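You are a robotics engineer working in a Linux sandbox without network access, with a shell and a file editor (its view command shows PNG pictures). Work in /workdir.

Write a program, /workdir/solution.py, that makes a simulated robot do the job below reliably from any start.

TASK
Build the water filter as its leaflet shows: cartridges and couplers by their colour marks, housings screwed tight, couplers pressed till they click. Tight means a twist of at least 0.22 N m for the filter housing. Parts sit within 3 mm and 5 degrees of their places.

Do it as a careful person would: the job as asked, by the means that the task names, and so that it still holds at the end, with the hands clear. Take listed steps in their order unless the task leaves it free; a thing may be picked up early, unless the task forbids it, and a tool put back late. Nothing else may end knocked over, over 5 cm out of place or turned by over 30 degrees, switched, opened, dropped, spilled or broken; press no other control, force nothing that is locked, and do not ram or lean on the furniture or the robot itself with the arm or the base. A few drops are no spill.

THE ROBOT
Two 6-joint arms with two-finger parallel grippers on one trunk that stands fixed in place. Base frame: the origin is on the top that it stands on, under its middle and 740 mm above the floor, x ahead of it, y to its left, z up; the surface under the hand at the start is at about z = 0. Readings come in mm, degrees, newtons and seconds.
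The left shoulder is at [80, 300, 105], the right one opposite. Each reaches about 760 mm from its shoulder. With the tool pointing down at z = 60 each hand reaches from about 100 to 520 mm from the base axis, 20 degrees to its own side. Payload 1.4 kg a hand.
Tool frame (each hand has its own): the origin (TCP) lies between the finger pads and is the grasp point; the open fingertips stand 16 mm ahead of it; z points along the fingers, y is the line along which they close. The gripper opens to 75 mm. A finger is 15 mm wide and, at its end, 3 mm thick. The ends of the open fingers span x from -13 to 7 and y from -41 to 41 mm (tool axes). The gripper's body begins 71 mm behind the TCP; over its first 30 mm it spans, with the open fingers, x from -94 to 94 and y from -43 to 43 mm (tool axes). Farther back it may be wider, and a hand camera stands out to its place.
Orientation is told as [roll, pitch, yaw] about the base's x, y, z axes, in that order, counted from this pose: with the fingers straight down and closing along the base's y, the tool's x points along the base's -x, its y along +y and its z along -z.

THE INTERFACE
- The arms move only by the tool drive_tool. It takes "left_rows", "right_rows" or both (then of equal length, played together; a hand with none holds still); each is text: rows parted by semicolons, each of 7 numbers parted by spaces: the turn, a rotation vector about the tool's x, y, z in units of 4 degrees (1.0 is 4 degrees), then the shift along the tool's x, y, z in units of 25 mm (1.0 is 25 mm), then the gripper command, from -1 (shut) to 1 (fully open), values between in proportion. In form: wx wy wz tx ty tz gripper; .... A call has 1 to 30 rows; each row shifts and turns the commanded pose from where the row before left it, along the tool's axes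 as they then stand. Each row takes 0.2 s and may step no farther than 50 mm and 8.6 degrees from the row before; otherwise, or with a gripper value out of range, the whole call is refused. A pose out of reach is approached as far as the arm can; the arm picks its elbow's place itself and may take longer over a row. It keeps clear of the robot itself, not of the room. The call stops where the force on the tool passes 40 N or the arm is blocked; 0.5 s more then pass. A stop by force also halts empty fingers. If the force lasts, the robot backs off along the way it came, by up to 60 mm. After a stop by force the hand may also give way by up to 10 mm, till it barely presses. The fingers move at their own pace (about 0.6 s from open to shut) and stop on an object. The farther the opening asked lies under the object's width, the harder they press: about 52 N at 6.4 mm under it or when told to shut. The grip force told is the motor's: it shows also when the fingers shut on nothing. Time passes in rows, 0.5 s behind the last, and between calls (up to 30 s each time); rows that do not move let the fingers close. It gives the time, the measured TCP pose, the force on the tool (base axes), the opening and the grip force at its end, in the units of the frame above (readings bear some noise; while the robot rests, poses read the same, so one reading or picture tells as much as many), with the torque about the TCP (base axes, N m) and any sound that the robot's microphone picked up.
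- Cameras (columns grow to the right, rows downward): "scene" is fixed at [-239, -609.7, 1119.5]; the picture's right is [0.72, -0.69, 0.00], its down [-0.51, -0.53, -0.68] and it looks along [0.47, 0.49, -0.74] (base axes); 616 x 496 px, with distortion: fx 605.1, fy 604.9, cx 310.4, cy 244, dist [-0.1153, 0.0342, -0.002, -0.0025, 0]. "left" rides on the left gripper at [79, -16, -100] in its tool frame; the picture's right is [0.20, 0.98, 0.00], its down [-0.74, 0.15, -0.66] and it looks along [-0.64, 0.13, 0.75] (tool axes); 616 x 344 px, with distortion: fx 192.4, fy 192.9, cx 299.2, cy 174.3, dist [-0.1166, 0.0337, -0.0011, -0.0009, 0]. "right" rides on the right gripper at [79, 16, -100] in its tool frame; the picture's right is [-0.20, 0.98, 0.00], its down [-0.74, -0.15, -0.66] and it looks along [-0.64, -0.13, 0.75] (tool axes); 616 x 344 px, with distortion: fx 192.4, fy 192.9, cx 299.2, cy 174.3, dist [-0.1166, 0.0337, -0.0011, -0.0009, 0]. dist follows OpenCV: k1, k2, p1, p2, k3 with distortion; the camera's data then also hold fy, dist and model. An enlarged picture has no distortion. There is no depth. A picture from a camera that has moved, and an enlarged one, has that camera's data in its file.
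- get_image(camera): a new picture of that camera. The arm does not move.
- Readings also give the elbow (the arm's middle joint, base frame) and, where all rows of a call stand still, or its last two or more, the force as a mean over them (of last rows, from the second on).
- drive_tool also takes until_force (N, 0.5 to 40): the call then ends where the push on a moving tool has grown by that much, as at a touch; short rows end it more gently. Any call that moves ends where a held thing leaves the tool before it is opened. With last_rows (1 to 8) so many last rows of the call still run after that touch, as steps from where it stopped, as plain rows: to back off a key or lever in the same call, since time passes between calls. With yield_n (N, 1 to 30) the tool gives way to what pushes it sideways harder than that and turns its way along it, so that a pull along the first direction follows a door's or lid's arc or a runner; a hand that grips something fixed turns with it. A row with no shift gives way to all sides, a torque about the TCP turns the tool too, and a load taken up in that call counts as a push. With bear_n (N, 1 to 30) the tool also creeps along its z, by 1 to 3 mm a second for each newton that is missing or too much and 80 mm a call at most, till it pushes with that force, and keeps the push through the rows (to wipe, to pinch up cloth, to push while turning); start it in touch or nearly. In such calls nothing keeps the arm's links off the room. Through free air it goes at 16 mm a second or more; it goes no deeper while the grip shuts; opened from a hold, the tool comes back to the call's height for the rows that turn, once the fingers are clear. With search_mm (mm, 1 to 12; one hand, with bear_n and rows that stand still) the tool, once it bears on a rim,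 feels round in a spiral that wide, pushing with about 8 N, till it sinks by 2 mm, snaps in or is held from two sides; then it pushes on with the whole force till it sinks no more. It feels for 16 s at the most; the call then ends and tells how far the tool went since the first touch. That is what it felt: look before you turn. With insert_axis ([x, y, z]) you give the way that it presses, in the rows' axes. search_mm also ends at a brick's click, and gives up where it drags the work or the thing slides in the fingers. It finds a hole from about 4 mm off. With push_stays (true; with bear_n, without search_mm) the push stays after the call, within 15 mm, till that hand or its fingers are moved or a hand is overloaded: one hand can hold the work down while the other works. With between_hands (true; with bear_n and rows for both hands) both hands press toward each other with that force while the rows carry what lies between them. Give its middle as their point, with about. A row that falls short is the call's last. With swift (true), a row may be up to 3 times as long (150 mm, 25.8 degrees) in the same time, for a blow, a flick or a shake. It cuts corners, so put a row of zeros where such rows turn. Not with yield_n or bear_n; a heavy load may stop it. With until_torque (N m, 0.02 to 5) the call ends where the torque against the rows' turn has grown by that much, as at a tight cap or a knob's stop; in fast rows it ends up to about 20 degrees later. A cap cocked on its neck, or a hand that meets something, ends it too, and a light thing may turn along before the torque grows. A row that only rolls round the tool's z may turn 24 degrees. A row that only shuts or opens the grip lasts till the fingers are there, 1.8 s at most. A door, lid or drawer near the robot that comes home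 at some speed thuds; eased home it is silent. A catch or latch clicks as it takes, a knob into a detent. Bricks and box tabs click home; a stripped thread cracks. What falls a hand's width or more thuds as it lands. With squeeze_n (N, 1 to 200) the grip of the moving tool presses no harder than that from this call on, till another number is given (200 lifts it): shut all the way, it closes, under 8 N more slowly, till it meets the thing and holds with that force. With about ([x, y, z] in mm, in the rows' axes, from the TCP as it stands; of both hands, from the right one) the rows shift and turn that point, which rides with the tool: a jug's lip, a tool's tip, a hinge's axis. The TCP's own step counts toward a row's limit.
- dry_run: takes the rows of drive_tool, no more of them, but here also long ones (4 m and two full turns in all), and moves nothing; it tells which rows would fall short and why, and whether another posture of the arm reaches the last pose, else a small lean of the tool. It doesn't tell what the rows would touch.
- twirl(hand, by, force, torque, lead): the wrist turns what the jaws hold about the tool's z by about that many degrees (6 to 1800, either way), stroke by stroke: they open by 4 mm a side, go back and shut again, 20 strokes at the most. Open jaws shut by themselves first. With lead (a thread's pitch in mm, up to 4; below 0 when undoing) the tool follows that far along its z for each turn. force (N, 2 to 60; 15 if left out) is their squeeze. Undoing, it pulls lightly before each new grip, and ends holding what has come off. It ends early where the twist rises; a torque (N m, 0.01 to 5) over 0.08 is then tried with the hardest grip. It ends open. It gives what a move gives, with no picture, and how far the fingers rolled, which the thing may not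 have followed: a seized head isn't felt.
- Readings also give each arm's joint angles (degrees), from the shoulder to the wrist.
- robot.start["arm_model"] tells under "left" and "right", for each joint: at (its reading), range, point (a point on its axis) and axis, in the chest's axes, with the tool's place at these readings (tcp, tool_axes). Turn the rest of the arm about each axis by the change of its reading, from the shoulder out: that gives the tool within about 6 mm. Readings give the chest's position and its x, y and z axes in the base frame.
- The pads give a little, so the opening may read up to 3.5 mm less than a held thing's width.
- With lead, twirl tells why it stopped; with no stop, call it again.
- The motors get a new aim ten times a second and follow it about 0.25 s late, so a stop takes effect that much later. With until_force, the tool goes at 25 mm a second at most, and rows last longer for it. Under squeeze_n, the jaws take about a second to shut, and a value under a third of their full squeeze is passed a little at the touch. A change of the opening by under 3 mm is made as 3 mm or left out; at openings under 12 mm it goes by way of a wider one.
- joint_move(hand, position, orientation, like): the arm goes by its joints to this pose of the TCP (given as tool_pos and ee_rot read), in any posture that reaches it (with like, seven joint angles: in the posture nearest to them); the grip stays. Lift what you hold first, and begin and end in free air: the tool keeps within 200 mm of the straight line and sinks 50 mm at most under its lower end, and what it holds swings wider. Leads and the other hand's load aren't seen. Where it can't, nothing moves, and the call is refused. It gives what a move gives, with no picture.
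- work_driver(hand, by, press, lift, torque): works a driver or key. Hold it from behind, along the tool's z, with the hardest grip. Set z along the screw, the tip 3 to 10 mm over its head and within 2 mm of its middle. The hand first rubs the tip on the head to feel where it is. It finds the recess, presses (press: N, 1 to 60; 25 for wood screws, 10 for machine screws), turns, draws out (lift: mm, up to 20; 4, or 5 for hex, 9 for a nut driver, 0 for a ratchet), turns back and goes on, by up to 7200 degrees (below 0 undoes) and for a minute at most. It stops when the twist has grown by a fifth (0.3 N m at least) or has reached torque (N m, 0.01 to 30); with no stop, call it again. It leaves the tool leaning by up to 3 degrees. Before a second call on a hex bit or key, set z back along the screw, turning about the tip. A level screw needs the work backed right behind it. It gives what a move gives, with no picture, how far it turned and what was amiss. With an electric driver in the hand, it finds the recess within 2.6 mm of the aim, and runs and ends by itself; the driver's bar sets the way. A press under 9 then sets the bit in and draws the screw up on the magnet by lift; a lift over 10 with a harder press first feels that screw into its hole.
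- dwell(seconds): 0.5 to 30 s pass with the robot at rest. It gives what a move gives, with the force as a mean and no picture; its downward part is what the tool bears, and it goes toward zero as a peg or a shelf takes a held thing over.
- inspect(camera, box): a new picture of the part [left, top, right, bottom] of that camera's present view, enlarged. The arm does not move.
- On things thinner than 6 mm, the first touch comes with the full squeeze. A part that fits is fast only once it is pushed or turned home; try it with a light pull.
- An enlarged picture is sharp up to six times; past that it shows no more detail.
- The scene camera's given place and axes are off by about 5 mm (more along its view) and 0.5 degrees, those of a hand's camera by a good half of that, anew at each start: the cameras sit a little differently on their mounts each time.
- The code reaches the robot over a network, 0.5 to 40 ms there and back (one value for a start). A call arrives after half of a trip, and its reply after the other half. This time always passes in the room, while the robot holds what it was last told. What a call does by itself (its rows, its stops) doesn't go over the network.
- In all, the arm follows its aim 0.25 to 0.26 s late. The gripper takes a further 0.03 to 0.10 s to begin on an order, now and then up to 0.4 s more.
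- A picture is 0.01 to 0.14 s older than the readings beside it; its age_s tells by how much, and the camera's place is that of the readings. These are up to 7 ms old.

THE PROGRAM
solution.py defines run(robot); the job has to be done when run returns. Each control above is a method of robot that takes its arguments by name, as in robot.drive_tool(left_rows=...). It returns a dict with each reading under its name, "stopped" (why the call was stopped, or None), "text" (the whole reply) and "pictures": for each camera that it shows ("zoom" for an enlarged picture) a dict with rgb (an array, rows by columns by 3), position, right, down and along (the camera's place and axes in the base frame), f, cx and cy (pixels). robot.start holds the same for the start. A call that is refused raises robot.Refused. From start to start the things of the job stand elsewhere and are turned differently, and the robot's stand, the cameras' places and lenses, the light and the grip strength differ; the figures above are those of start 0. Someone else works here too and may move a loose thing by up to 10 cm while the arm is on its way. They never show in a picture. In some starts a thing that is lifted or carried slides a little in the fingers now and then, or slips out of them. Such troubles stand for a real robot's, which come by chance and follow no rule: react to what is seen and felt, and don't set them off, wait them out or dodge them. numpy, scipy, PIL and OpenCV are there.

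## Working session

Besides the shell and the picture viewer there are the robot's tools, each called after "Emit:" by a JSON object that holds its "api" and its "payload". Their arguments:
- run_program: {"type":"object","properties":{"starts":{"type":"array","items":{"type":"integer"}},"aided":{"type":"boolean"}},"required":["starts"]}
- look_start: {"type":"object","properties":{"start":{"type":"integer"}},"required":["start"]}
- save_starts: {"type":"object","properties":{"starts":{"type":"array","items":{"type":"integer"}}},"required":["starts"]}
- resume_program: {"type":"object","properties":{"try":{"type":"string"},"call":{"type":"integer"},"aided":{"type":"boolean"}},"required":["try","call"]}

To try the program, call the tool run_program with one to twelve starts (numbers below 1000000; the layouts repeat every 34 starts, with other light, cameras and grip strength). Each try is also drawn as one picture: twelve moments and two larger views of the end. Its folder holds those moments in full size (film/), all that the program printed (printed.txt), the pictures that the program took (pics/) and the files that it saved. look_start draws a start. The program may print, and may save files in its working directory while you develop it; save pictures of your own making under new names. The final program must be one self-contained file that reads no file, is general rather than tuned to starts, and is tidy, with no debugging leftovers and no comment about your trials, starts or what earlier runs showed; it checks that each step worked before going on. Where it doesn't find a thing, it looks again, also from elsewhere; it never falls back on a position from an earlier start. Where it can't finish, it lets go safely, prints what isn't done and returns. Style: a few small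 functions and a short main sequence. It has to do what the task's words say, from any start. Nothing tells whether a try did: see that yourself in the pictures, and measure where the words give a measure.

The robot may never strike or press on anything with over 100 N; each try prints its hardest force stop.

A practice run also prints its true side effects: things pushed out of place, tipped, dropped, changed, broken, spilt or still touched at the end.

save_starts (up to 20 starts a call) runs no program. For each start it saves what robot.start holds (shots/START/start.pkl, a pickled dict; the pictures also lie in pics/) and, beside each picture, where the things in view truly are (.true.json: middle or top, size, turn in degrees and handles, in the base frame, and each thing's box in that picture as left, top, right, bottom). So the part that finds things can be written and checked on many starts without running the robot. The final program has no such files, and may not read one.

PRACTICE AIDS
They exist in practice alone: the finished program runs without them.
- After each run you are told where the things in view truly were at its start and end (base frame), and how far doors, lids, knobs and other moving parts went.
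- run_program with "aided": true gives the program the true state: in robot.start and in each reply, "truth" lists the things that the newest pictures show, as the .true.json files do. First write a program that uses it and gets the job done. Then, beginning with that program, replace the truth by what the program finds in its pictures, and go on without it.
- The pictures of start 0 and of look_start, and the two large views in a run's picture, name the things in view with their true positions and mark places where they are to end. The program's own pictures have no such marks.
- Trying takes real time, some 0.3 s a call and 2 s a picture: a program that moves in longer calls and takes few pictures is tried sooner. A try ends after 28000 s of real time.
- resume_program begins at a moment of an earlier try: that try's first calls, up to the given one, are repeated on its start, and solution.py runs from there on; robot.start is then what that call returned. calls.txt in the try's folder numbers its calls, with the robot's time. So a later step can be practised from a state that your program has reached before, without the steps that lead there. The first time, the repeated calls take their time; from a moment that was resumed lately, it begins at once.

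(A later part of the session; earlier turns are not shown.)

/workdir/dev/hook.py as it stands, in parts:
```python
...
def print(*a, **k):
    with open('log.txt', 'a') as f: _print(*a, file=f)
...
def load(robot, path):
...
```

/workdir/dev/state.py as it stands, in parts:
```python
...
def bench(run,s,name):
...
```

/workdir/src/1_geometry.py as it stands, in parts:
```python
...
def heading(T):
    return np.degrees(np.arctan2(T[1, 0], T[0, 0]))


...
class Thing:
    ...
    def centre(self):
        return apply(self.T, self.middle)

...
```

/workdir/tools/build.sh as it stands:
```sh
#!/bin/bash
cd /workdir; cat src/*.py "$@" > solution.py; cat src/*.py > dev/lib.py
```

```bash
cd /workdir && cat src/7_moves.py src/8_job.py
```

```text
# ------------------------------------------------------- taking and putting

SQUEEZE = {'ring': 10, 'cartridge': 25, 'housing': 30, 'coupler': 40}
# Heights above the base: at which a part meets what it goes over, at which it is let go, at which it then rests.
MOUTH = {'ring': 14.5, 'cartridge': 19, 'housing': 12, 'coupler': 23}
LET_GO = {'ring': 14.5, 'cartridge': 0, 'housing': 9, 'coupler': 5}
REST = {'ring': 0, 'cartridge': 0, 'housing': 9, 'coupler': 5}
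PITCH, TURNS, SCREWED = 3, 720, 3       # the housing's thread, the degrees that it runs, its height when tight
TIGHT = 0.42                            # N m over what free turning reads; 0.22 are asked for


def fit_base(bench, view):
    """The base's pose as a view has it."""
    others = bench.things(bench.base, bench.board, bench.fittings, *bench.seated())
    whole, spread = bench.assembly(), (8, 8, 5, 1, 1, 2)
    starts = search(view, [whole], 12, others, spread=spread)[0], fit(view, whole, spread, others)[0]
    base, score = max((fit(view, start.at(start.T @ shift(x)), spread, others, (4, 3, 2, 2))
                       for start in starts for x in (-3.5, 0, 3.5)), key=lambda found: found[1])
    if score < LIKELY:
        raise Trouble('the base is no longer in its place')
    return base.T


def see_base(bench, view):
    """The base's pose as a hand's camera sees it, which holds for that hand's posture."""
    T = fit_base(bench, view)
    bench.move_base(around(bench.base.T[:3, 3], twist(gap(bench.base.T, T) * (1, 1, 0, 0, 0, 1))) @ bench.base.T)
    return T


def see_held(arm, view=None):
    """Measures how the held part sits between the fingers; it may have slid or swung along the pads."""
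    view = (view or arm.look(apply(arm.T @ arm.hold, arm.held.points), 15)).within(arm.T)
    part, meant = arm.held.at(arm.hold), inv(arm.grasp.T)
    square = around(meant[:3, 3], twist(gap(meant, arm.hold) * (1, 0, 1, 0, 1, 0))) @ meant
    kept, score = fit(view, part, (1, 1, 1, 0.3, 0.1, 0.3), (), (3, 2, 2))
    fits = [(kept, score + 0.04)]
    for T in (square, square @ shift(z=-7), square @ shift(z=7), turn(y=-10) @ square, turn(y=10) @ square):
        coarse, _ = fit(view, part.at(T), (5, 0.02, 5, 0.02, 8, 0.02), (), (12, 9, 7, 5, 3), 0.7)
        fits.append(fit(view, coarse, (2, 1, 2, 1, 2, 1)))
    found, score = max(fits, key=lambda fitted: fitted[1])
    if score < FAINT:
        raise Trouble(f'the {part.name} is not seen in the hand')
    arm.hold = aligned(found.T, arm.hold)
    return found, score



def approach(bench, arm, part, grasp, where):
    """Brings the open fingers around a part that should be in the pose where."""
    bench.make_way(arm)
    part.T, arm.width = where, grasp.opening
    bench.travel(arm, arm.solve(backed(where @ grasp.T, 60)))
    for distance, least in ((20, LIKELY), (0, FAINT)):
        if not bench.confirm(part, arm, least):
            raise Trouble(f'the {part.name} is no longer in its place')
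        if norm(part.centre - part.at(where).centre) > 18 or lean(part.T, where) > 12:
            raise Trouble(f'the {part.name} lies elsewhere')
        arm.settle(backed(part.T @ grasp.T, distance), 1.8 + distance / 10, tries=5, height=1 if part.kind == 'ring' else 0.5)


def pick(bench, arm, part, grasp, where):
    approach(bench, arm, part, grasp, where)
    arm.grip(0, SQUEEZE[part.kind])
    arm.held, arm.hold, arm.grasp, arm.source = part, inv(arm.T) @ part.T, grasp, part.T
    arm.withdraw(raised(arm.T, max(40, RISE[part.kind] * (bench.floor(part.centre) == BASE_TOP))))
    see_held(arm)


def let_go(arm, opening):
    """Opens the fingers and draws them back."""
    if arm.held:
        arm.held.T, arm.held = arm.T @ arm.hold, None
    arm.grip(opening)
    arm.withdraw(backed(arm.T, 60))


def put_down(bench, arm, poses):
    """Puts the held part on the table, in one of some poses."""
    part, where = arm.held, best_pose(bench, arm, poses)
    bench.travel(arm, arm.solve(raised(where, 40) @ inv(arm.hold)))
    with contextlib.suppress(Trouble):
        see_held(arm)
    arm.settle(raised(where, 14) @ inv(arm.hold), 2.5, tries=3)
    arm.glide(raised(where, -6) @ inv(arm.hold), 4)
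    arm.relax()
    let_go(arm, arm.grasp.opening)
    bench.confirm(part, arm)



def align(bench, arm, goal, height, within=0.8):
    """Brings the held part to a height above a pose that is told in the base's axes; gives the base's pose."""
    for bound in within * np.array([1.6, 1.6, 1.6, 2, 2.5, 3.5]):
        view = arm.look(np.vstack([apply(arm.T @ arm.hold, arm.held.points), apply(bench.base.T, goal[:3, 3])]), 60)
        see_held(arm, view)
        view.screens.append(arm.held.at(arm.T @ arm.hold))
        base = see_base(bench, view)
        if arm.settle(arm.above(base @ goal @ inv(arm.hold), height), within, arm.hold[:3, 3], 5) < bound:
            return base
    raise Trouble(f'the {arm.held.name} cannot be lined up')


def hook_on(bench, arm, grasp, goal):
    """Lowers a ring's far side beside the neck and pulls it close, so that the ring can drop home."""
    out = np.array([0, -2 * np.sign(grasp.aside), 0])
    base = align(bench, arm, goal @ shift(*out) @ grasp.dip, 9)
    arm.check(arm.dip(9.5))
    arm.settle(shift(*(base @ goal)[:3, :3] @ (-1.4 * out)) @ arm.T, 1.2, tries=2)


def slip_on(bench, arm, goal):
    """Lowers the held part over its spigot, neck or nipple till it rests."""
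    kind = arm.held.kind
    if kind == 'housing':
        base = align(bench, arm, raised(goal, 88), 8, 2)
        arm.check(arm.glide(base @ raised(goal, 12) @ inv(arm.hold), 6))
    for _ in range(3):
        base = align(bench, arm, raised(goal, MOUTH[kind] - LET_GO[kind]), 7)
        arm.check(arm.dip(11))
        for height in np.linspace(MOUTH[kind] - LET_GO[kind] - 4, -8, 4)[1:]:
            arm.check(arm.glide(base @ raised(goal, height) @ inv(arm.hold), 4, give=12))
        arm.relax()
        if (inv(base @ goal) @ arm.T @ arm.hold)[2, 3] < 6:
            return
        arm.withdraw(raised(arm.T, 10))
    raise Trouble(f'the {arm.held.name} does not go on')


def sits(bench, part, seat, arm=None):
    """Looks whether a part rests in a seat, and notes its pose."""
    before, part.T, part.seat, part.lost = part.T, None, None, True
    view = bench.look(apply(bench.base.T @ seat, part.points), 60, arm)
    view = view.within(fit_base(bench, view) @ inv(bench.base.T))
    there, others = part.at(bench.base.T @ seat), bench.things()
    guesses = [there] + [part.at(before)] * (before is not None)
    if part.kind == 'ring':
        guesses += [part.at(there.T @ spin @ shift(0, y, 6.5) @ turn(x=-15)) for spin in SPINS[::2] for y in (4, 14, 24)]
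    home, score = fit(view, there, (1.5, 1.5, 0.3 if part.kind == 'ring' else 3, 0.5, 0.5, 1), others)
    found, score = max((home, score + 0.05), search(view, guesses, 8, others, 6, (8, 8, 2, 3, 3, 1)), key=lambda fitted: fitted[1])
    off, ray = found.centre - there.centre, found.centre - view.eye
    off -= ray * np.clip(off[:2] @ ray[:2] / (ray[:2] @ ray[:2]), -0.012, 0.012)       # its distance is less sure
    part.T, part.lost = found.T, score < LIKELY + 0.05
    if not part.lost and norm(off[:2]) < 3 and -8 < off[2] < 4.5 and lean(there.T, found.T) < 5:
        part.seat, part.T = seat, there.T
    return part.seat is not None


def tuck_in(bench, ring, seat):
    """Pinches the low side of a ring that hangs askew to the neck, so that its high side slips over."""
    arm, grasp, where = plan_pinch(bench, ring, bench.base.T @ seat)
    goal, arm.width = inv(bench.base.T) @ where @ grasp.T, grasp.opening
    bench.make_way(arm)
    bench.travel(arm, arm.solve(raised(bench.base.T @ goal, 40)))
    for _ in range(2):
        arm.settle(arm.above(see_base(bench, arm.look(ring.cloud, 60)) @ goal, 22), 1.2, tries=4)
    arm.check(arm.dip(23))
    arm.grip(0, 15)
    arm.relax()
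    let_go(arm, 18)
    if not sits(bench, ring, seat, arm):
        raise Trouble('the ring does not sit right')



def carry(bench, move, seat):
    """Makes a move: to the seat, or to the table for a new grip."""
    _, part, arm, grasp, start, ends, seating = move
    pick(bench, arm, part, grasp, start)
    if not seating:
        return put_down(bench, arm, ends)
    goal, clicks = inv(bench.base.T) @ best_pose(bench, arm, ends, True), arm.clicks
    bench.travel(arm, arm.solve(raised(bench.base.T @ goal @ grasp.dip, RISE[part.kind]) @ inv(arm.hold)))
    if part.kind == 'ring':
        hook_on(bench, arm, grasp, goal)
    else:
        slip_on(bench, arm, goal)
    let_go(arm, grasp.opening)
    if not sits(bench, part, seat, arm):
        raise Trouble(f'the {part.name} does not sit right')
    part.fast, part.turned = part.kind == 'coupler' and arm.clicks > clicks, 0


def screw(bench, housing, chance):
    """Turns a housing down, stroke by stroke, till it takes the twist."""
    arm, grasp, start, span = plan_strokes(bench, housing, chance)
    approach(bench, arm, housing, grasp, start)
    start, before, free, firm = housing.T, housing.turned, [], False

    def path(*angles):
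        sunk = PITCH / 360 * (min(housing.turned, TURNS) - min(before, TURNS))
        poses = start @ shift(z=-sunk) @ hinge(2, -np.array(angles)) @ grasp.T
        return arm.solve(poses, np.sign(arm.solve(poses[-1]) - arm.q))

    def twist_felt():
        return arm.felt('ft_torque')[2] - np.median(free or 0.2)

    while housing.turned < max(before, TURNS) + 400:
        arm.grip(0, 45 if firm else 25)
        if arm.opening < 30:
            raise Trouble('the fingers missed the knob')
        if firm:
            for angle in range(2, 32, 2):
                arm.check(arm.follow(path(angle, angle, angle), give=15))
                if tight := twist_felt() > TIGHT:
                    break
            firm = False
        else:
            stopped = arm.follow(path(*range(5, span + 1, 5)), give=15, until_torque=0.3)
            tight, firm = False, bool(stopped) or twist_felt() > 0.2
            free += [] if firm else [arm.felt('ft_torque')[2]]
        angle = -heading(inv(start) @ arm.T @ inv(grasp.T))
        if tight and housing.turned < 0.7 * TURNS:
            arm.follow(path(*np.linspace(angle, -10, 8)), give=15)
            raise Trouble('the housing binds before it is down')
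        housing.turned += max(angle, 5)
        housing.fast = housing.turned > 180
        arm.relax()
        if tight:
            housing.seat = shift(housing.seat[0, 3], 0, SCREWED)
            return let_go(arm, grasp.opening)
        arm.grip(grasp.opening)
        arm.check(arm.follow(path(*np.linspace(angle, 0, int(abs(angle) / 7) + 3)[1:])))
        arm.resync()
        arm.settle(arm.pose(path(0)[0]), 2, tries=3)
    housing.fast = False
    raise Trouble('the housing does not get tight')


def press(bench, coupler, chance):
    """Pushes a coupler down, harder and harder, till it clicks."""
    if coupler.fast:
        return
    arm, grasp, where = plan_press(bench, coupler, chance)
    approach(bench, arm, coupler, grasp, where)
    arm.grip(0, 50)
    q, clicks = arm.q, arm.clicks
    for force in range(9, 49, 3):
        stopped = arm.send([q - force * arm.yielding(q)] * 3, give=30)
        if arm.clicks > clicks or stopped or arm.felt('force')[2] > 37:
            break
    coupler.fast = arm.clicks > clicks
    arm.relax()
    let_go(arm, grasp.opening)
    if not coupler.fast:
        raise Trouble(f'the {coupler.name} did not click')


# ------------------------------------------------------------------ the job

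def free_hand(bench, arm):
    """Puts down what a hand holds, and takes it out of the way."""
    if arm.parked:
        return
    arm.relax()
    if part := arm.held:
        with contextlib.suppress(Trouble):
            height = (arm.T @ arm.hold)[2, 3] - BASE_TOP - LET_GO[part.kind]
            arm.withdraw(raised(arm.T, np.clip(RISE[part.kind] - height, 10, 120)))
            if arm.opening > 1:
                source = [arm.source[None]] * (bench.floor(arm.source[:3, 3]) < BASE_TOP)
                put_down(bench, arm, np.vstack(source + resting_states(bench, part)))
        if arm.held:
            let_go(arm, arm.grasp.opening)
            part.T, part.lost = None, True
    elif bench.clearance(arm, arm.balls(arm.q[None], arm.opening))[0] < 25:
        let_go(arm, max(arm.width, min(arm.opening + 16, OPEN)))
    bench.park(arm)



def persist(bench, step, *arguments, tries=8):
    """Tries a step till it works; after a setback the hands are freed and the base is looked for anew."""
    for setbacks in range(tries):
        try:
            if setbacks or any(arm.held for arm in bench.arms):
                for arm in bench.arms:
                    free_hand(bench, arm)
                bench.find_base()
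            return step(bench, *arguments, setbacks)
        except (Trouble, ValueError, bench.robot.Refused) as trouble:
            last = trouble
    raise Trouble(last)


def look_round(bench, _):
    bench.find_board()
    bench.find_base()
    for ring, x in zip(bench.parts, RESTS):
        ring.T = bench.board.T @ shift(x, -105, REST_TOP)
        bench.confirm(ring, least=SURE['ring'])
    bench.survey([])


def calibrate(bench, arm, _):
    before = bench.base.T
    bench.calibrate(arm)
    bench.find_base()
    if norm(gap(before, bench.base.T)) > 5:
        raise Trouble('the base was moved')


def examine(bench, part, seat):
    """Looks at a seat from one place after another, till it is clear how a part lies there."""
    for _, arm in bench.outlooks([apply(bench.base.T @ seat, part.points)], 60):
        with contextlib.suppress(Trouble):
            if sits(bench, part, seat, arm) or arm and not part.lost:
                return


def secure(bench, chance):
    """A housing that lies near the board's edge would roll off at the first jolt: it is put somewhere safe."""
    lying_about = [part for part in bench.parts if part.kind == 'housing' and not part.lost]
    room, housing = min(((rolling_room(bench, part), part) for part in lying_about), key=lambda pair: pair[0], default=(np.inf, None))
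    if room < 75:
        move = plan(bench, housing, bench.base.T @ shift(z=LET_GO['housing']), chance, direct=False)
        if np.isfinite(move.cost):
            carry(bench, move, None)


def install(bench, name, x, chance):
    """Gets a part of that name into its place along the base."""
    parts = [part for part in bench.parts if part.name == name]
    kind = parts[0].kind
    seat = shift(x, 0, REST[kind])

    def away(part):
        return 40 if part.T is None else norm((part.T - bench.base.T @ seat)[:2, 3])

    if chance and away(nearest := min(parts, key=away)) < 45 and not nearest.fast:
        examine(bench, nearest, seat)
    for _ in range(4):
        if part := next((p for p in parts if p.seat is not None and p.seat[0, 3] == x), None):
            return {'housing': screw, 'coupler': press}[kind](bench, part, chance) if kind in ('housing', 'coupler') else None
        choice = [part for part in parts if not part.lost and away(part) < 45]
        if choice and kind == 'ring' and away(choice[0]) < 22:
            return tuck_in(bench, choice[0], seat)
        if not choice:
            bench.refresh()
            if bench.missing():
                bench.survey([part for part in parts if part.lost])
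            choice = [part for part in parts if part.seat is None and not part.lost]
            if any(away(part) < 45 for part in choice):
                raise Trouble(f'a {name} lies at that place already')
        moves = [plan(bench, part, bench.base.T @ shift(x, 0, LET_GO[kind]), chance) for part in choice]
        carry(bench, cheapest(moves, f'no {name} can be found and brought to its place'), seat)
    raise Trouble(f'the {name} could not be gripped so that it goes on')



def steps(bench):
    """The leaflet's steps, as a part's name and its place along the base."""
    colours = max(itertools.permutations(range(3)), key=lambda order: bench.marks[range(3), order].sum())
    return ([('black ring', x) for x in NECKS] + [(f'{CARTRIDGES[c]} cartridge', x) for c, x in zip(colours, NECKS)]
            + [('white housing', x) for x in NECKS] + [(f'{colour} coupler', x) for colour, x in NIPPLES.items()])


def run(robot):
    bench, done = Bench(robot), 0
    try:
        for arm in bench.arms:
            arm.rise()
        persist(bench, look_round)
        for arm in bench.arms:
            persist(bench, calibrate, arm)
        with contextlib.suppress(Trouble):
            persist(bench, secure, tries=3)
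        for name, x in steps(bench):
            persist(bench, install, name, x)
            done += 1
    except (Trouble, robot.Refused) as trouble:
        print(f'Stopped: {trouble}. Not done:', ', '.join(name for name, _ in steps(bench)[done:]))
    for arm in bench.arms:
        with contextlib.suppress(Trouble, robot.Refused):
            free_hand(bench, arm)
```

```bash
cd /workdir && cat dev/hook.py dev/state.py dev/undump.py tools/rs.sh tools/lg.sh tools/fm.py tools/ed.py; nproc
```

```text
# ------------------------------------------------------------ dev only
import pickle, time, traceback, os, functools
np.set_printoptions(precision=2, suppress=True, linewidth=170)
_n, _print, BENCH, QUIET, VERBOSE = [0], print, [], [], False
def print(*a, **k):
    with open('log.txt', 'a') as f: _print(*a, file=f)
def clock(): return max(a.reply['clock'] for a in BENCH[0].arms) if BENCH else 0
def draw(view, things, others=(), txt=''):
    im = np.ascontiguousarray(np.clip(view.rgb, 0, 255).astype('u1'))
    for t in things:
        p, u, n, c, _ = outline(view, t, [*others, *view.screens])
        if len(u) == 0: continue
        d, w = match_edges(view, u, n, c, 2)
        for a, b, e in zip(u, w, d): cv2.circle(im, (int(a[0] + .5), int(a[1] + .5)), 1, (0, 255, 0) if b > .3 and abs(e) < 1.5 else (255, 0, 255), -1)
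    _n[0] += 1
    cv2.putText(im, f'{_n[0]} {txt}', (4, 20), 0, .6, (255, 255, 0), 2)
    cv2.imwrite(f'f{_n[0]:03d}.jpg', im[..., ::-1], [1, 80])
def plain(t):
    if isinstance(t.solids[0], Balls): return ('balls', np.c_[t.solids[0].centres, t.solids[0].radii], t.T)
    if t.name == 'fingers': return ('fingers', 2 * abs(t.points[:, 1]).min() - .4, t.T)
    if t.name == 'base': return ('base', [(p.name, p.seat) for p in BENCH[0].seated()] if len(t.solids) > 14 else [], t.T)
    return (t.name, None, t.T)
def dump(kind, view, thing, others):
    jpg = cv2.imencode('.jpg', np.clip(view.rgb / 1.3, 0, 255).astype('u1'), [1, 93])[1]
    pickle.dump(dict(kind=kind, jpg=jpg, f=view.f, middle=view.middle, T=view.T, screens=[plain(t) for t in view.screens],
                     thing=plain(thing), others=[plain(t) for t in others]), open(f'v{_n[0] + 1:03d}.pkl', 'wb'))
_search = search
def search(view, guesses, reach, others=(), tries=4, spread=None):
    t, s = _search(view, guesses, reach, others, tries, spread)
    if tries != 3 and not QUIET:
        dump('search', view, guesses[0], others); draw(view, [t], others, f'{t.name} {s:.2f}')
        print(f'  f{_n[0]} {t.name} n{len(guesses)} s{s:.2f} at', t.centre.round(1), 'moved', (t.centre - guesses[0].centre).round(1), 'lean %.1f' % lean(t.T, np.eye(4)))
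    return t, s
_note = Arm.note
def note(self, reply):
    new = reply is not getattr(self, 'reply', None); _note(self, reply)
    if new and reply is not self.robot.start and (reply['stopped'] or 'short' in reply['text'] or 'heard' in reply['text']):
        extra = ' | '.join(l for l in reply['text'].splitlines() if not l.startswith(('left_', 'right_', 'chest', 'clock', 'left joints', 'right joints')))
        print('   !', self.name, reply['clock'], 'aim-q', self.aim - self.q, 'F', reply[self.name + '_force'], extra[:300])
Arm.note = note
_jump = Arm.jump
_send = Arm.send
def send(self, aims, give=5, **o):
    self.before = None; r = _send(self, aims, give, **o)
    if r == 'it fell short': print('   ! short', self.name, 'q', self.q, 'aim-q', self.before, 'goal', aims[-1], len(aims))
    return r
Arm.send = send
def jump(self, q):
    self.before = self.aim - self.q
    try: _jump(self, q)
    except self.robot.Refused as e: print('   ! refused', self.name, str(e)[:150]); raise
Arm.jump = jump
def save(b, name):
    st = dict(arms=[(a.errors, a.lens, a.aim, a.width, a.lag, a.mount, a.camera.lens, a.camera.gain, a.hold, b.parts.index(a.held) if a.held else None) for a in b.arms],
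              scene=(b.scene.T, b.scene.fix, b.scene.gain, b.scene.lens), T=[t.T for t in (b.base, b.board, b.fittings, b.leaflet, *b.parts)],
              seat=[p.seat for p in b.parts], turned=[p.turned for p in b.parts], flags=[(p.lost, p.fast) for p in b.parts], held=[(a.grasp.__dict__ if a.grasp else None, a.source) for a in b.arms], clock=clock(), marks=b.marks, parked=[a.parked for a in b.arms], random=b.random)
    slim = lambda lens: {**lens, 'rgb': np.zeros(lens['rgb'].shape, 'u1')[:1, :1], 'shape': lens['rgb'].shape}
    st['arms'] = [(*s[:6], slim(s[6]), *s[7:]) for s in st['arms']]; st['scene'] = (*st['scene'][:3], slim(st['scene'][3]))
    pickle.dump(st, open(name + '.pkl', 'wb'))
def load(robot, path):
    st = pickle.load(open(path, 'rb'))
    fat = lambda lens: {**lens, 'rgb': np.zeros(lens['shape'], 'u1')} if 'shape' in lens else lens
    robot.start['pictures'] = dict(scene=fat(st['scene'][3]), left=fat(st['arms'][0][6]), right=fat(st['arms'][1][6]))
    b = Bench(robot)
    for a, s, parked in zip(b.arms, st['arms'], st['parked']):
        a.errors, a.lens, a.aim, a.width, a.lag, a.mount, a.camera.lens, a.camera.gain, a.hold, held = s
        a.camera.lens = fat(a.camera.lens); a.held = None if held is None else b.parts[held]; a.note(robot.start); a.parked = parked
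    b.scene.T, b.scene.fix, b.scene.gain, _ = st['scene']; b.marks, b.random = st['marks'], st['random']
    for t, T in zip((b.base, b.board, b.fittings, b.leaflet, *b.parts), st['T']): t.T = T
    for p, s, f in zip(b.parts, st["seat"], st.get("flags", [(T is None, False) for T in st["T"][4:]])): p.seat, (p.lost, p.fast) = s, f
    return b
_init = Bench.__init__
def init(self, robot): _init(self, robot); BENCH[:] = [self]
Bench.__init__ = init
_see_held = see_held
def see_held(arm, view=None):
    view = view or arm.look(apply(arm.T @ arm.hold, arm.held.points), 15); h = arm.hold; dump('held', view.within(arm.T), arm.held.at(h), [])
    try: t, s = _see_held(arm, view)
    except Trouble: draw(view.within(arm.T), [arm.held.at(h)], (), 'held lost'); print(f'  f{_n[0]} held lost, opening', arm.opening); raise
    draw(view.within(arm.T), [t], (), f'held {t.name} {s:.2f}')
    print(f'  f{_n[0]} held {t.name} s{s:.2f} change', gap(h, arm.hold).round(1), 'opening', arm.opening)
    return t, s
_see_base = fit_base
def fit_base(b, view):
    others = b.things(b.base, b.board, b.fittings, *b.seated()); A = b.assembly(); dump('base', view, A, others); QUIET.append(1); T0 = b.base.T
    try: T = _see_base(b, view)
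    except Trouble: draw(view, [A], others, 'base lost'); print(f'  f{_n[0]} base lost'); raise
    finally: QUIET.pop()
    s = fit(view, A.at(T), [1e-3] * 6, others, (2,))[1]
    draw(view, [A.at(T)], others, 'base %.2f' % s); print(f'  f{_n[0]} base s{s:.2f} change', gap(T0, T).round(1))
    return T
def snap(b, points, margin, txt='', arm=None):
    v = b.look(np.atleast_2d(points), margin, arm); draw(v, [], (), txt); print(f'  f{_n[0]} snap', txt)
def state(arm, txt=''):
    r, h = arm.reply, arm.name
    print(f"   {txt} t={r['clock']} p", arm.T[:3, 3].round(1), 'F', r[h + '_force'], 'M', r[h + '_ft_torque'], 'open', r[h + '_opening'], r[h + '_grasp_force'], 'lead', arm.aim - arm.q)
_settle, _nudge = Arm.settle, Arm.nudge
def nudge(self, step):
    q = self.q; _nudge(self, step); self.tries += 1
    if VERBOSE: print('       nudge', step, 'did', self.q - q)
def settle(self, T, within=0.8, point=(0, 0, 0), tries=8, height=.35):
    self.tries = 0; s = _settle(self, T, within, point, tries, height); print('     settle %.1f' % s, self.tries, 'miss', gap(T @ shift(*point), self.T @ shift(*point)).round(1)); return s
Arm.settle, Arm.nudge = settle, nudge
_relax = Arm.relax
def relax(self):
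    if not hasattr(self, 'tries') or sys._getframe(1).f_code.co_name != 'settle': state(self, 'relax ' + sys._getframe(1).f_code.co_name)
    _relax(self)
import sys
Arm.relax = relax
def truth(b, *names, cam='scene'):
    r = b.robot.get_image(camera=cam)
    for t in r.get('truth', []):
        if any(n in t['name'] for n in names): print('      truth', t['name'], t['centre'], 'yaw', t.get('yaw'), 'tilt', t.get('tilt'), t.get('foot_top_z'))
def logged(f, tell):
    @functools.wraps(f)
    def g(*a, **k):
        print(f'[{clock():.0f}s cpu{time.process_time():.0f}] {f.__name__}', tell(*a, **k))
        try: r = f(*a, **k)
        except Exception as e:
            if not hasattr(e, 'told'):
                e.told = 1; print(f'[{clock():.0f}s] TROUBLE in {f.__name__}: {type(e).__name__} {str(e)[:200]}', '<', ' < '.join(t.name for t in traceback.extract_tb(e.__traceback__)[:0:-1]))
            raise
        if r is not None: print(f'    {f.__name__} ->', r)
        return r
    return g
def tell_install(b, name, x, k):
    _s[0] += 1; save(b, f's{_s[0]:02d}'); return f'{name} x={x} setbacks={k} state s{_s[0]:02d} at {clock()}'
_s = [0]
install = logged(install, tell_install)
carry = logged(carry, lambda b, m, s: f'{m.part.name} at {m.part.centre.round()} up={m.part.upright} {m.arm.name} h{m.grasp.T[2, 3]:.0f} tilt {m.grasp.tilt} cost {m.cost:.1f} ' + ('seat' if m.seating else f'-> table {m.ends[0][:3, 3].round()} up={m.ends[0][2, 2] > .9}'))
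_screw = screw
def screw(b, h, c):
    try: _screw(b, h, c)
    finally: print('    screw turned %.0f' % h.turned)
screw, press, free_hand = logged(screw, lambda *a: ''), logged(press, lambda *a: ''), logged(free_hand, lambda b, a: a.name)
secure, tuck_in, examine = (logged(f, lambda *a: '') for f in (secure, tuck_in, examine))
look_round, calibrate = logged(look_round, lambda *a: ''), logged(calibrate, lambda b, a, k: a.name)
Bench.survey = logged(Bench.survey, lambda b, w: [p.name for p in b.missing()])
Bench.find_base = logged(Bench.find_base, lambda b: '')
_sits = sits
def sits(b, part, seat, arm=None):
    r = _sits(b, part, seat, arm); print('    sits', part.name, r); return r
_run = run
def run(robot):
    try: _run(robot)
    except Exception: print(traceback.format_exc())
    b = BENCH[0]; print(f'[{clock():.0f}s cpu{time.process_time():.0f}] END', b.marks.round(1).tolist())
    for a in b.arms: print(a.name, a.errors.round(1).tolist(), a.lens[:3, 3])
from undump import *
class R: pass
def bench(run,s,name):
    r=R(); r.start=pickle.load(open(f'/workdir/shots/{s%34}/start.pkl','rb')); b=Bench(r)
    st=pickle.load(open(f'/workdir/runs/{run}_start{s}/{name}.pkl','rb'))
    for a,x,pk in zip(b.arms,st['arms'],st['parked']):
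        a.errors,a.lens,a.aim,a.width,a.lag,a.mount=x[:6]; a.q=a.aim; a.T=a.pose(a.q); a.parked=pk
    b.scene.T,b.scene.fix=st['scene'][:2]; b.marks=st['marks']
    for t,T in zip((b.base,b.board,b.fittings,b.leaflet,*b.parts),st['T']): t.T=T
    for p,x,f in zip(b.parts,st['seat'],st['flags']): p.seat,(p.lost,p.fast)=x,f
    return b
def near(b,a,q,opening,n=4):
    B=a.balls(np.array(q,float),opening); out=[]
    for t in b.things():
        d=t.distance(B[:-UPPER_ARM,:3])-B[:-UPPER_ARM,3]; i=d.argmin(); out.append((round(d[i]),t.name,i-len(B),B[i].round()))
    own=cdist(B[:-14,:3],B[-12:,:3])-B[:-14,3:]-B[-12:,3]; i,j=np.unravel_index(own.argmin(),own.shape)
    print('TCP',a.pose(np.array(q,float))[:3,3].round(),'z',a.pose(np.array(q,float))[:3,2],'own',own.min().round(),i-len(B),j-12,B[i].round())
    for o in sorted(out,key=lambda o:o[0])[:n]: print('   ',o)
import sys,pickle,glob,re,importlib,os; sys.path+=['/workdir/dev','/workdir/tools']
import numpy as np, cv2
from mont import mont
np.set_printoptions(precision=2,suppress=True,linewidth=170)
L=importlib.import_module(os.environ.get('LIB','lib')); globals().update({k:v for k,v in vars(L).items() if not k.startswith('__')})
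PROTO={t.name:t for t in (make_base(),make_board(),make_fittings(),make_leaflet(),make_stand(),*make_parts())}
def thing(p):
    n,e,T=p
    if n=='base' and e:
        class B: base=PROTO['base'].at(T); seated=staticmethod(lambda:[seat(PROTO[k],s) for k,s in e])
        return Bench.assembly(B)
    return (Thing('arm',[Balls(e)]) if n=='balls' else make_fingers(e) if n=='fingers' else PROTO[n]).at(T)
def seat(p,s): p=p.at(None); p.seat=s; return p
def path(key):
    r,n=key.split(':'); return f'/workdir/runs/{r.replace("_","_start")}/v{int(n):03d}.pkl'
def undump(f):
    d=pickle.load(open(path(f) if ':' in f else f,'rb'))
    return View(np.float32(cv2.imdecode(d['jpg'],1))*1.3,d['f'],d['middle'],d['T'],[thing(p) for p in d['screens']]),thing(d['thing']),[thing(p) for p in d['others']],d['kind']
def index(pattern):
    """key, kind, name, hand?, old score, guesses"""
    out=[]
    for d in sorted(glob.glob(f'/workdir/runs/{pattern}')):
        lines={int(m[1]):m[2] for m in re.finditer(r'^  f(\d+) (.*)',open(d+'/log.txt').read(),re.M)}
        for f in sorted(glob.glob(d+'/v*.pkl')):
            n=int(f.split('/v')[-1][:-4]); x=pickle.load(open(f,'rb')); l=lines.get(n,''); s=re.search(r' s(\d\.\d+)',l); g=re.search(r' n(\d+) ',l)
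            out.append((d.split('/')[-1].replace('_start','_')+f':{n}',x['kind'],x['thing'][0],any(p[0]=='fingers' for p in x['screens']),float(s[1]) if s else 0,int(g[1]) if g else 1))
    return out
def pic(view,things,others=(),txt=''):
    im=np.ascontiguousarray(np.clip(view.rgb,0,255).astype('u1'))
    for t in things:
        p,u,n,c,_=outline(view,t,[*others,*view.screens])
        if len(u)==0: continue
        d,w=match_edges(view,u,n,c,2)
        for a,b,e in zip(u,w,d): cv2.circle(im,(int(a[0]+.5),int(a[1]+.5)),1,(0,255,0) if b>.25 and abs(e)<1.5 else (255,0,255),-1)
    cv2.putText(im,txt,(4,20),0,.6,(255,255,0),2); return im
def show(ims,cols=3,scale=.9): mont(ims,'/workdir/pics/a.jpg',cols,scale)
#!/bin/bash
# rs.sh run start state 'python body using b'
cd /workdir; cat > dev/r1.py <<EOF

def run(robot):
    b = load(robot, '/workdir/runs/$1_start$2/$3.pkl')
    try:
$(echo "$4" | sed 's/^/        /')
    except Exception: print(traceback.format_exc()[-600:])
    print(f'[{clock():.0f}s] END')
EOF
tools/build.sh dev/hook.py dev/r1.py
t=$(grep "state $3 at" runs/$1_start$2/log.txt | sed 's/.* at //'); grep " $t s " runs/$1_start$2/calls.txt | tail -1
#!/bin/bash
# lg.sh run start [pattern]
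grep -E "${3:-TROUBLE|Stopped|  ! |carry|END}" /workdir/runs/$1_start$2/log.txt | grep -vE 'torque grew|left the tool; the comm.*|heard: snap$' | sed -E 's/ cpu[0-9]+//; s/TROUBLE in [a-z_]+: Trouble/TROUBLE/; s/ < carry$//; s/\[ +/[/g; s/  +/ /g; s/\. / /g' | cut -c1-${W:-170}
import sys; sys.path+=['/workdir/tools']
from mont import mont
import glob
# fm.py run:n,n,n run:n ...  [cols scale]
F=[];cols,scale=3,.8
for a in sys.argv[1:]:
    if ':' not in a: cols,scale=int(a.split(',')[0]),float(a.split(',')[1]); continue
    r,ns=a.split(':'); d=glob.glob(f'/workdir/runs/{r}*')[0] if '_' not in r else '/workdir/runs/'+r.replace('_','_start')
    for n in ns.split(','):
        if '-' in n: F+=[f'{d}/f{i:03d}.jpg' for i in range(int(n.split('-')[0]),int(n.split('-')[1])+1)]
        else: F.append(f'{d}/f{int(n):03d}.jpg')
mont(F,'/workdir/pics/a.jpg',cols,scale)
import glob
def sub(*pairs):
    """Replace each old text (must occur exactly once in src/) by the new one."""
    files={f:open(f).read() for f in glob.glob('/workdir/src/*.py')}
    for old,new in zip(pairs[::2],pairs[1::2]):
        hits=[f for f,s in files.items() for _ in range(s.count(old))]
        assert len(hits)==1,(len(hits),old)
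        files[hits[0]]=files[hits[0]].replace(old,new)
    for f,s in files.items(): open(f,'w').write(s)
def func(name,new,indent='    ',file='*'):
    """Replace a whole def by new text."""
    import re
    hits=[]
    for f in glob.glob(f'/workdir/src/{file}*.py'):
        s=open(f).read()
        hits+=[(f,s,m) for m in re.finditer(rf'^{indent}def {name}\(.*\n(?:(?:{indent} .*)?\n)*?(?=\n*(?:^{indent}\S|^\S|\Z))',s,re.M)]
    assert len(hits)==1,(name,len(hits))
    f,s,m=hits[0]; open(f,'w').write(s[:m.start()]+new.lstrip('\n')+s[m.end():])
2
```

```bash
cd /workdir && tools/lg.sh 049 4 | tail -30; ls runs/049_start4 | grep -v '^[fv][0-9]' | head -50; tools/build.sh dev/hook.py
```

```text
[302s] carry white housing at [406 -408 38.] up=False right h96 tilt -50.0 cost 5.1 -> table [410 -275 9.] up=True
[382s] carry black ring at [283 -180 10.] up=True right h16 tilt 0.0 cost 10.6 seat
[477s] carry black ring at [282 -8 10.] up=True left h16 tilt -10.0 cost 11.2 seat
[564s] carry black ring at [282 -94 10.] up=True right h16 tilt 0.0 cost 10.5 seat
[652s] carry black cartridge at [449 288 56.] up=True left h60 tilt 30.0 cost 1.5 seat
[742s] carry white cartridge at [345 184 56.] up=True left h60 tilt 30.0 cost 1.2 seat
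[824s] carry orange cartridge at [213 189 56.] up=True right h60 tilt 30.0 cost 1.3 seat
[934s] carry white housing at [410 -280 73.] up=True right h68 tilt 30.0 cost 2.3 seat
[1193s] carry white housing at [488 -329 73.] up=True right h67 tilt 50.0 cost 3.5 seat
[1473s] carry white housing at [316 -348 38.] up=False right h91 tilt 100.0 cost 6.6 -> table [335 -444 38.] up=False
[1541s] carry white housing at [338 -379 33.] up=False right h67 tilt 50.0 cost 3.4 seat
[1656s] carry white housing at [441 -302 38.] up=False right h93 tilt 78.74860935817212 cost 8.0 -> table [485 -380 9.] up=True
[1740s] carry white housing at [487 -380 74.] up=True right h68 tilt 26.983236948257858 cost 3.2 seat
[2110s] TROUBLE no blue coupler can be found and brought to its place < cheapest < install
[2131s] TROUBLE no blue coupler can be found and brought to its place < cheapest < install
[2131s] TROUBLE no blue coupler can be found and brought to its place < cheapest < install
[2131s] TROUBLE no blue coupler can be found and brought to its place < cheapest < install
[2131s] TROUBLE no blue coupler can be found and brought to its place < cheapest < install
[2131s] TROUBLE no blue coupler can be found and brought to its place < cheapest < install
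[2131s] TROUBLE no blue coupler can be found and brought to its place < cheapest < install
[2131s] TROUBLE no blue coupler can be found and brought to its place < cheapest < install
Stopped: no blue coupler can be found and brought to its place Not done: blue coupler, red coupler
[2131s] END [[0.8, 10.1, 0.0], [15.6, 0.0, 0.0], [0.0, 0.0, 15.0]]
calls.txt
film
film.png
log.txt
pics
printed.txt
s01.pkl
s02.pkl
s03.pkl
s04.pkl
s05.pkl
s06.pkl
s07.pkl
s08.pkl
s09.pkl
s10.pkl
s11.pkl
s12.pkl
s13.pkl
s14.pkl
s15.pkl
s16.pkl
s17.pkl
s18.pkl
solution.py
```

```bash
cd /workdir && python3 - <<'E'
import json,glob
for s in range(34):
    fs=glob.glob(f'shots/{s}/pics/*scene*.true.json')
    if not fs: print(s,'none'); continue
    d=json.load(open(fs[0]))
    items=d if isinstance(d,list) else d.get('things',d)
    if s==0: print(json.dumps(items)[:1500])
    print(s,[(t['name'][:14],[round(v) for v in t.get('centre',t.get('middle',[]))]) for t in items if 'coupler' in t['name']])
E
```

```text
[{"name": "filter base", "centre": [404.0, 110.0, 38.0], "size": [336.0, 96.0, 54.0], "yaw": -90.0, "tilt": 0, "foot_top_z": [11.0, 65.0], "box": [236, 205, 360, 308]}, {"name": "seal ring", "centre": [274.0, 195.0, 23.0], "size": [57.0, 57.0, 3.0], "yaw": -90.0, "tilt": 0, "foot_top_z": [21.0, 24.0], "box": [219, 254, 244, 273]}, {"name": "sediment cartridge", "centre": [443.0, 359.0, 57.0], "size": [38.0, 38.0, 95.0], "yaw": -32.0, "tilt": 0, "foot_top_z": [9.0, 104.0], "box": [235, 172, 251, 204]}, {"name": "seal ring", "centre": [274.0, 110.0, 23.0], "size": [57.0, 57.0, 3.0], "yaw": -90.0, "tilt": 0, "foot_top_z": [21.0, 24.0], "box": [242, 274, 267, 294]}, {"name": "carbon cartridge", "centre": [521.0, 465.0, 57.0], "size": [38.0, 38.0, 95.0], "yaw": 94.0, "tilt": 0, "foot_top_z":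 [9.0, 104.0], "box": [231, 136, 243, 152]}, {"name": "seal ring", "centre": [274.0, 25.0, 23.0], "size": [57.0, 57.0, 3.0], "yaw": -90.0, "tilt": 0, "foot_top_z": [21.0, 24.0], "box": [267, 295, 292, 316]}, {"name": "resin cartridge", "centre": [248.0, 354.0, 57.0], "size": [38.0, 38.0, 95.0], "yaw": 28.0, "tilt": 0, "foot_top_z": [9.0, 104.0], "box": [171, 204, 192, 243]}, {"name": "filter housing", "centre": [555.0, -185.0, 35.0], "size": [57.0, 57.0, 129.0], "yaw": 71.0, "tilt": 100, "foot_top_z": [-7.0, 76.0], "box": [426, 307, 439, 316]}, {"name": "filter housing", "centre": [406.0, -246.0, 38.0], "size": [57.0, 57.0, 129.0], "yaw": 65.0, "tilt": 90, "foot_top_z": [9.0, 66.0], "box": [386
0 [('inlet coupler', [246, -72, 22]), ('outlet coupler', [241, 289, 22])]
1 [('outlet coupler', [242, 175, 22])]
2 [('inlet coupler', [223, -46, 21]), ('outlet coupler', [191, 259, 14])]
3 [('inlet coupler', [194, -185, 14]), ('outlet coupler', [192, 143, 14])]
4 [('inlet coupler', [176, -221, 12]), ('outlet coupler', [199, 23, 14])]
5 [('inlet coupler', [167, -200, 12]), ('outlet coupler', [220, 134, 21])]
6 [('inlet coupler', [215, -150, 21]), ('outlet coupler', [141, 267, 14])]
7 [('outlet coupler', [274, 180, 36])]
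8 [('inlet coupler', [228, -88, 22]), ('outlet coupler', [215, 291, 22])]
9 [('inlet coupler', [215, -119, 22]), ('outlet coupler', [181, 248, 12])]
10 none
11 [('inlet coupler', [283, -128, 21])]
12 [('inlet coupler', [188, -307, 12]), ('outlet coupler', [161, 106, 12])]
13 [('inlet coupler', [155, -61, 12])]
14 [('inlet coupler', [181, -100, 12]), ('outlet coupler', [307, 161, 21])]
15 [('inlet coupler', [172, -225, 12]), ('outlet coupler', [274, 180, 36])]
16 [('inlet coupler', [208, -249, 21]), ('outlet coupler', [199, 38, 21])]
17 [('inlet coupler', [253, -187, 21]), ('outlet coupler', [190, 84, 12])]
18 [('inlet coupler', [219, -97, 22]), ('outlet coupler', [157, 263, 12])]
19 [('inlet coupler', [258, -98, 22]), ('outlet coupler', [299, 232, 22])]
20 [('inlet coupler', [224, -69, 22]), ('outlet coupler', [230, 255, 22])]
21 [('inlet coupler', [257, -155, 21]), ('outlet coupler', [184, 162, 13])]
22 [('inlet coupler', [249, -225, 22]), ('outlet coupler', [177, 184, 11])]
23 [('inlet coupler', [234, -140, 21]), ('outlet coupler', [205, 116, 19])]
24 [('inlet coupler', [302, -55, 22]), ('outlet coupler', [257, 262, 22])]
25 [('inlet coupler', [182, 82, 12]), ('outlet coupler', [174, 327, 12])]
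26 [('inlet coupler', [162, 11, 12]), ('outlet coupler', [213, 383, 20])]
27 [('inlet coupler', [193, -83, 22]), ('outlet coupler', [217, 267, 22])]
28 [('inlet coupler', [227, 36, 22]), ('outlet coupler', [215, 355, 22])]
29 [('inlet coupler', [191, -97, 22]), ('outlet coupler', [156, 194, 22])]
30 [('outlet coupler', [198, 139, 14])]
31 [('inlet coupler', [172, -198, 13]), ('outlet coupler', [172, 136, 11])]
32 [('inlet coupler', [178, -139, 11]), ('outlet coupler', [210, 257, 22])]
33 [('inlet coupler', [203, 4, 22]), ('outlet coupler', [187, 391, 22])]
```

```bash
cd /workdir && sed -n '/\[1[89][0-9][0-9]s.*install blue/,$p;/\[20[0-9][0-9]s.*install blue/,$p' runs/049_start4/log.txt | uniq | head -60 | cut -c1-200; cd dev && python3 - <<'E'
from state import *
b=bench('049',4,'s11')
for p in b.parts: print(p.name,p.lost,None if p.T is None else (p.centre.round(),p.T[:3,2].round(2)))
print(b.board.T[:3,3],heading(b.board.T))
E
```

```text
[2005s cpu145] install blue coupler x=-148 setbacks=0 state s11 at 2005.3
  f239 red coupler n1 s0.62 at [200.   24.9   8.4] moved [ 3.1 -2.7 -4.9] lean 86.2
[2005s cpu145] survey ['blue coupler']
  f240 blue coupler n1 s0.48 at [ 174.8 -216.5    3.2] moved [ 1.5 -1.2 -4. ] lean 90.3
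  f241 blue coupler n25 s0.47 at [ 174.5 -216.3    4.3] moved [  1.2  -0.9 -22.1] lean 89.6
[2110s] TROUBLE in install: Trouble no blue coupler can be found and brought to its place < cheapest < install
[2110s cpu149] free_hand left
[2110s cpu149] free_hand right
   relax free_hand t=2110.1 p [187.8 -99.4 270.5] F [-2.1, -1.7, -5.9] M [0.0, 0.06, 0.09] open 74.6 0.0 lead [ 0.3   0.51 -1.14 -0.68  0.68  0.47]
[2131s cpu150] find_base 
  f242 base n34 s0.68 at [428.7 -44.1  87.4] moved [14.5 -8.4 -5. ] lean 1.4
  f243 base n1 s0.67 at [428.8 -44.2  87. ] moved [ 0.1 -0.1 -0.4] lean 1.5
[2131s cpu152] install blue coupler x=-148 setbacks=1 state s12 at 2130.8
  f244 red coupler n1 s0.62 at [200.1  24.9   8.4] moved [ 3.4 -2.7 -5. ] lean 86.2
[2131s] TROUBLE in install: Trouble no blue coupler can be found and brought to its place < cheapest < install
[2131s cpu153] free_hand left
[2131s cpu153] free_hand right
[2131s cpu153] find_base 
  f245 base n34 s0.68 at [428.7 -44.1  87.5] moved [14.4 -8.3 -4.9] lean 1.4
  f246 base n1 s0.68 at [428.9 -44.3  87. ] moved [ 0.2 -0.2 -0.5] lean 1.5
[2131s cpu155] install blue coupler x=-148 setbacks=2 state s13 at 2130.8
  f247 red coupler n1 s0.62 at [200.1  24.9   8.3] moved [ 3.4 -2.8 -5. ] lean 86.2
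[2131s] TROUBLE in install: Trouble no blue coupler can be found and brought to its place < cheapest < install
[2131s cpu157] free_hand left
[2131s cpu157] free_hand right
[2131s cpu157] find_base 
  f248 base n34 s0.68 at [428.7 -44.1  87.4] moved [14.5 -8.4 -5. ] lean 1.4
  f249 base n1 s0.67 at [428.9 -44.3  87. ] moved [ 0.2 -0.2 -0.5] lean 1.5
[2131s cpu159] install blue coupler x=-148 setbacks=3 state s14 at 2130.8
  f250 red coupler n1 s0.62 at [200.1  24.8   8.3] moved [ 3.4 -2.8 -5. ] lean 86.2
[2131s] TROUBLE in install: Trouble no blue coupler can be found and brought to its place < cheapest < install
[2131s cpu161] free_hand left
[2131s cpu161] free_hand right
[2131s cpu161] find_base 
  f251 base n34 s0.67 at [428.7 -44.1  87.4] moved [14.5 -8.4 -5. ] lean 1.4
  f252 base n1 s0.67 at [428.9 -44.3  87. ] moved [ 0.1 -0.2 -0.4] lean 1.5
[2131s cpu163] install blue coupler x=-148 setbacks=4 state s15 at 2130.8
  f253 red coupler n1 s0.62 at [200.1  24.9   8.3] moved [ 3.4 -2.8 -5. ] lean 86.2
[2131s] TROUBLE in install: Trouble no blue coupler can be found and brought to its place < cheapest < install
[2131s cpu164] free_hand left
[2131s cpu164] free_hand right
[2131s cpu164] find_base 
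  f254 base n34 s0.67 at [428.7 -44.1  87.4] moved [14.5 -8.4 -5. ] lean 1.4
  f255 base n1 s0.67 at [428.9 -44.3  87. ] moved [ 0.2 -0.2 -0.5] lean 1.5
[2131s cpu166] install blue coupler x=-148 setbacks=5 state s16 at 2130.8
  f256 red coupler n1 s0.62 at [200.1  24.8   8.3] moved [ 3.4 -2.8 -5. ] lean 86.2
[2131s] TROUBLE in install: Trouble no blue coupler can be found and brought to its place < cheapest < install
[2131s cpu168] free_hand left
[2131s cpu168] free_hand right
[2131s cpu168] find_base 
  f257 base n34 s0.68 at [428.8 -44.1  87.4] moved [14.5 -8.4 -5. ] lean 1.4
  f258 base n1 s0.68 at [428.9 -44.3  87. ] moved [ 0.2 -0.2 -0.5] lean 1.5
[2131s cpu170] install blue coupler x=-148 setbacks=6 state s17 at 2130.8
  f259 red coupler n1 s0.62 at [200.1  24.9   8.4] moved [ 3.3 -2.7 -4.9] lean 86.2
[2131s] TROUBLE in install: Trouble no blue coupler can be found and brought to its place < cheapest < install
[2131s cpu172] free_hand left
[2131s cpu172] free_hand right
[2131s cpu172] find_base 
  f260 base n34 s0.68 at [428.8 -44.1  87.4] moved [14.5 -8.4 -5. ] lean 1.4
  f261 base n1 s0.67 at [428.9 -44.3  87. ] moved [ 0.1 -0.1 -0.4] lean 1.5
black ring False (array([402.,  39.,  42.]), array([0., 0., 1.]))
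black ring False (array([424., -43.,  42.]), array([0., 0., 1.]))
black ring False (array([ 446., -125.,   42.]), array([0., 0., 1.]))
white cartridge False (array([402.,  39.,  88.]), array([0., 0., 1.]))
black cartridge False (array([424., -43.,  88.]), array([0., 0., 1.]))
orange cartridge False (array([ 446., -125.,   88.]), array([0., 0., 1.]))
white housing False (array([402.,  39., 107.]), array([0., 0., 1.]))
white housing False (array([424., -43., 107.]), array([0., 0., 1.]))
white housing False (array([ 445., -124.,  114.]), array([ 0., -0.,  1.]))
blue coupler True None
red coupler False (array([197.,  28.,  13.]), array([ 0.76, -0.65,  0.07]))
[379.25 -36.1    0.  ] -89.44596117284206
```

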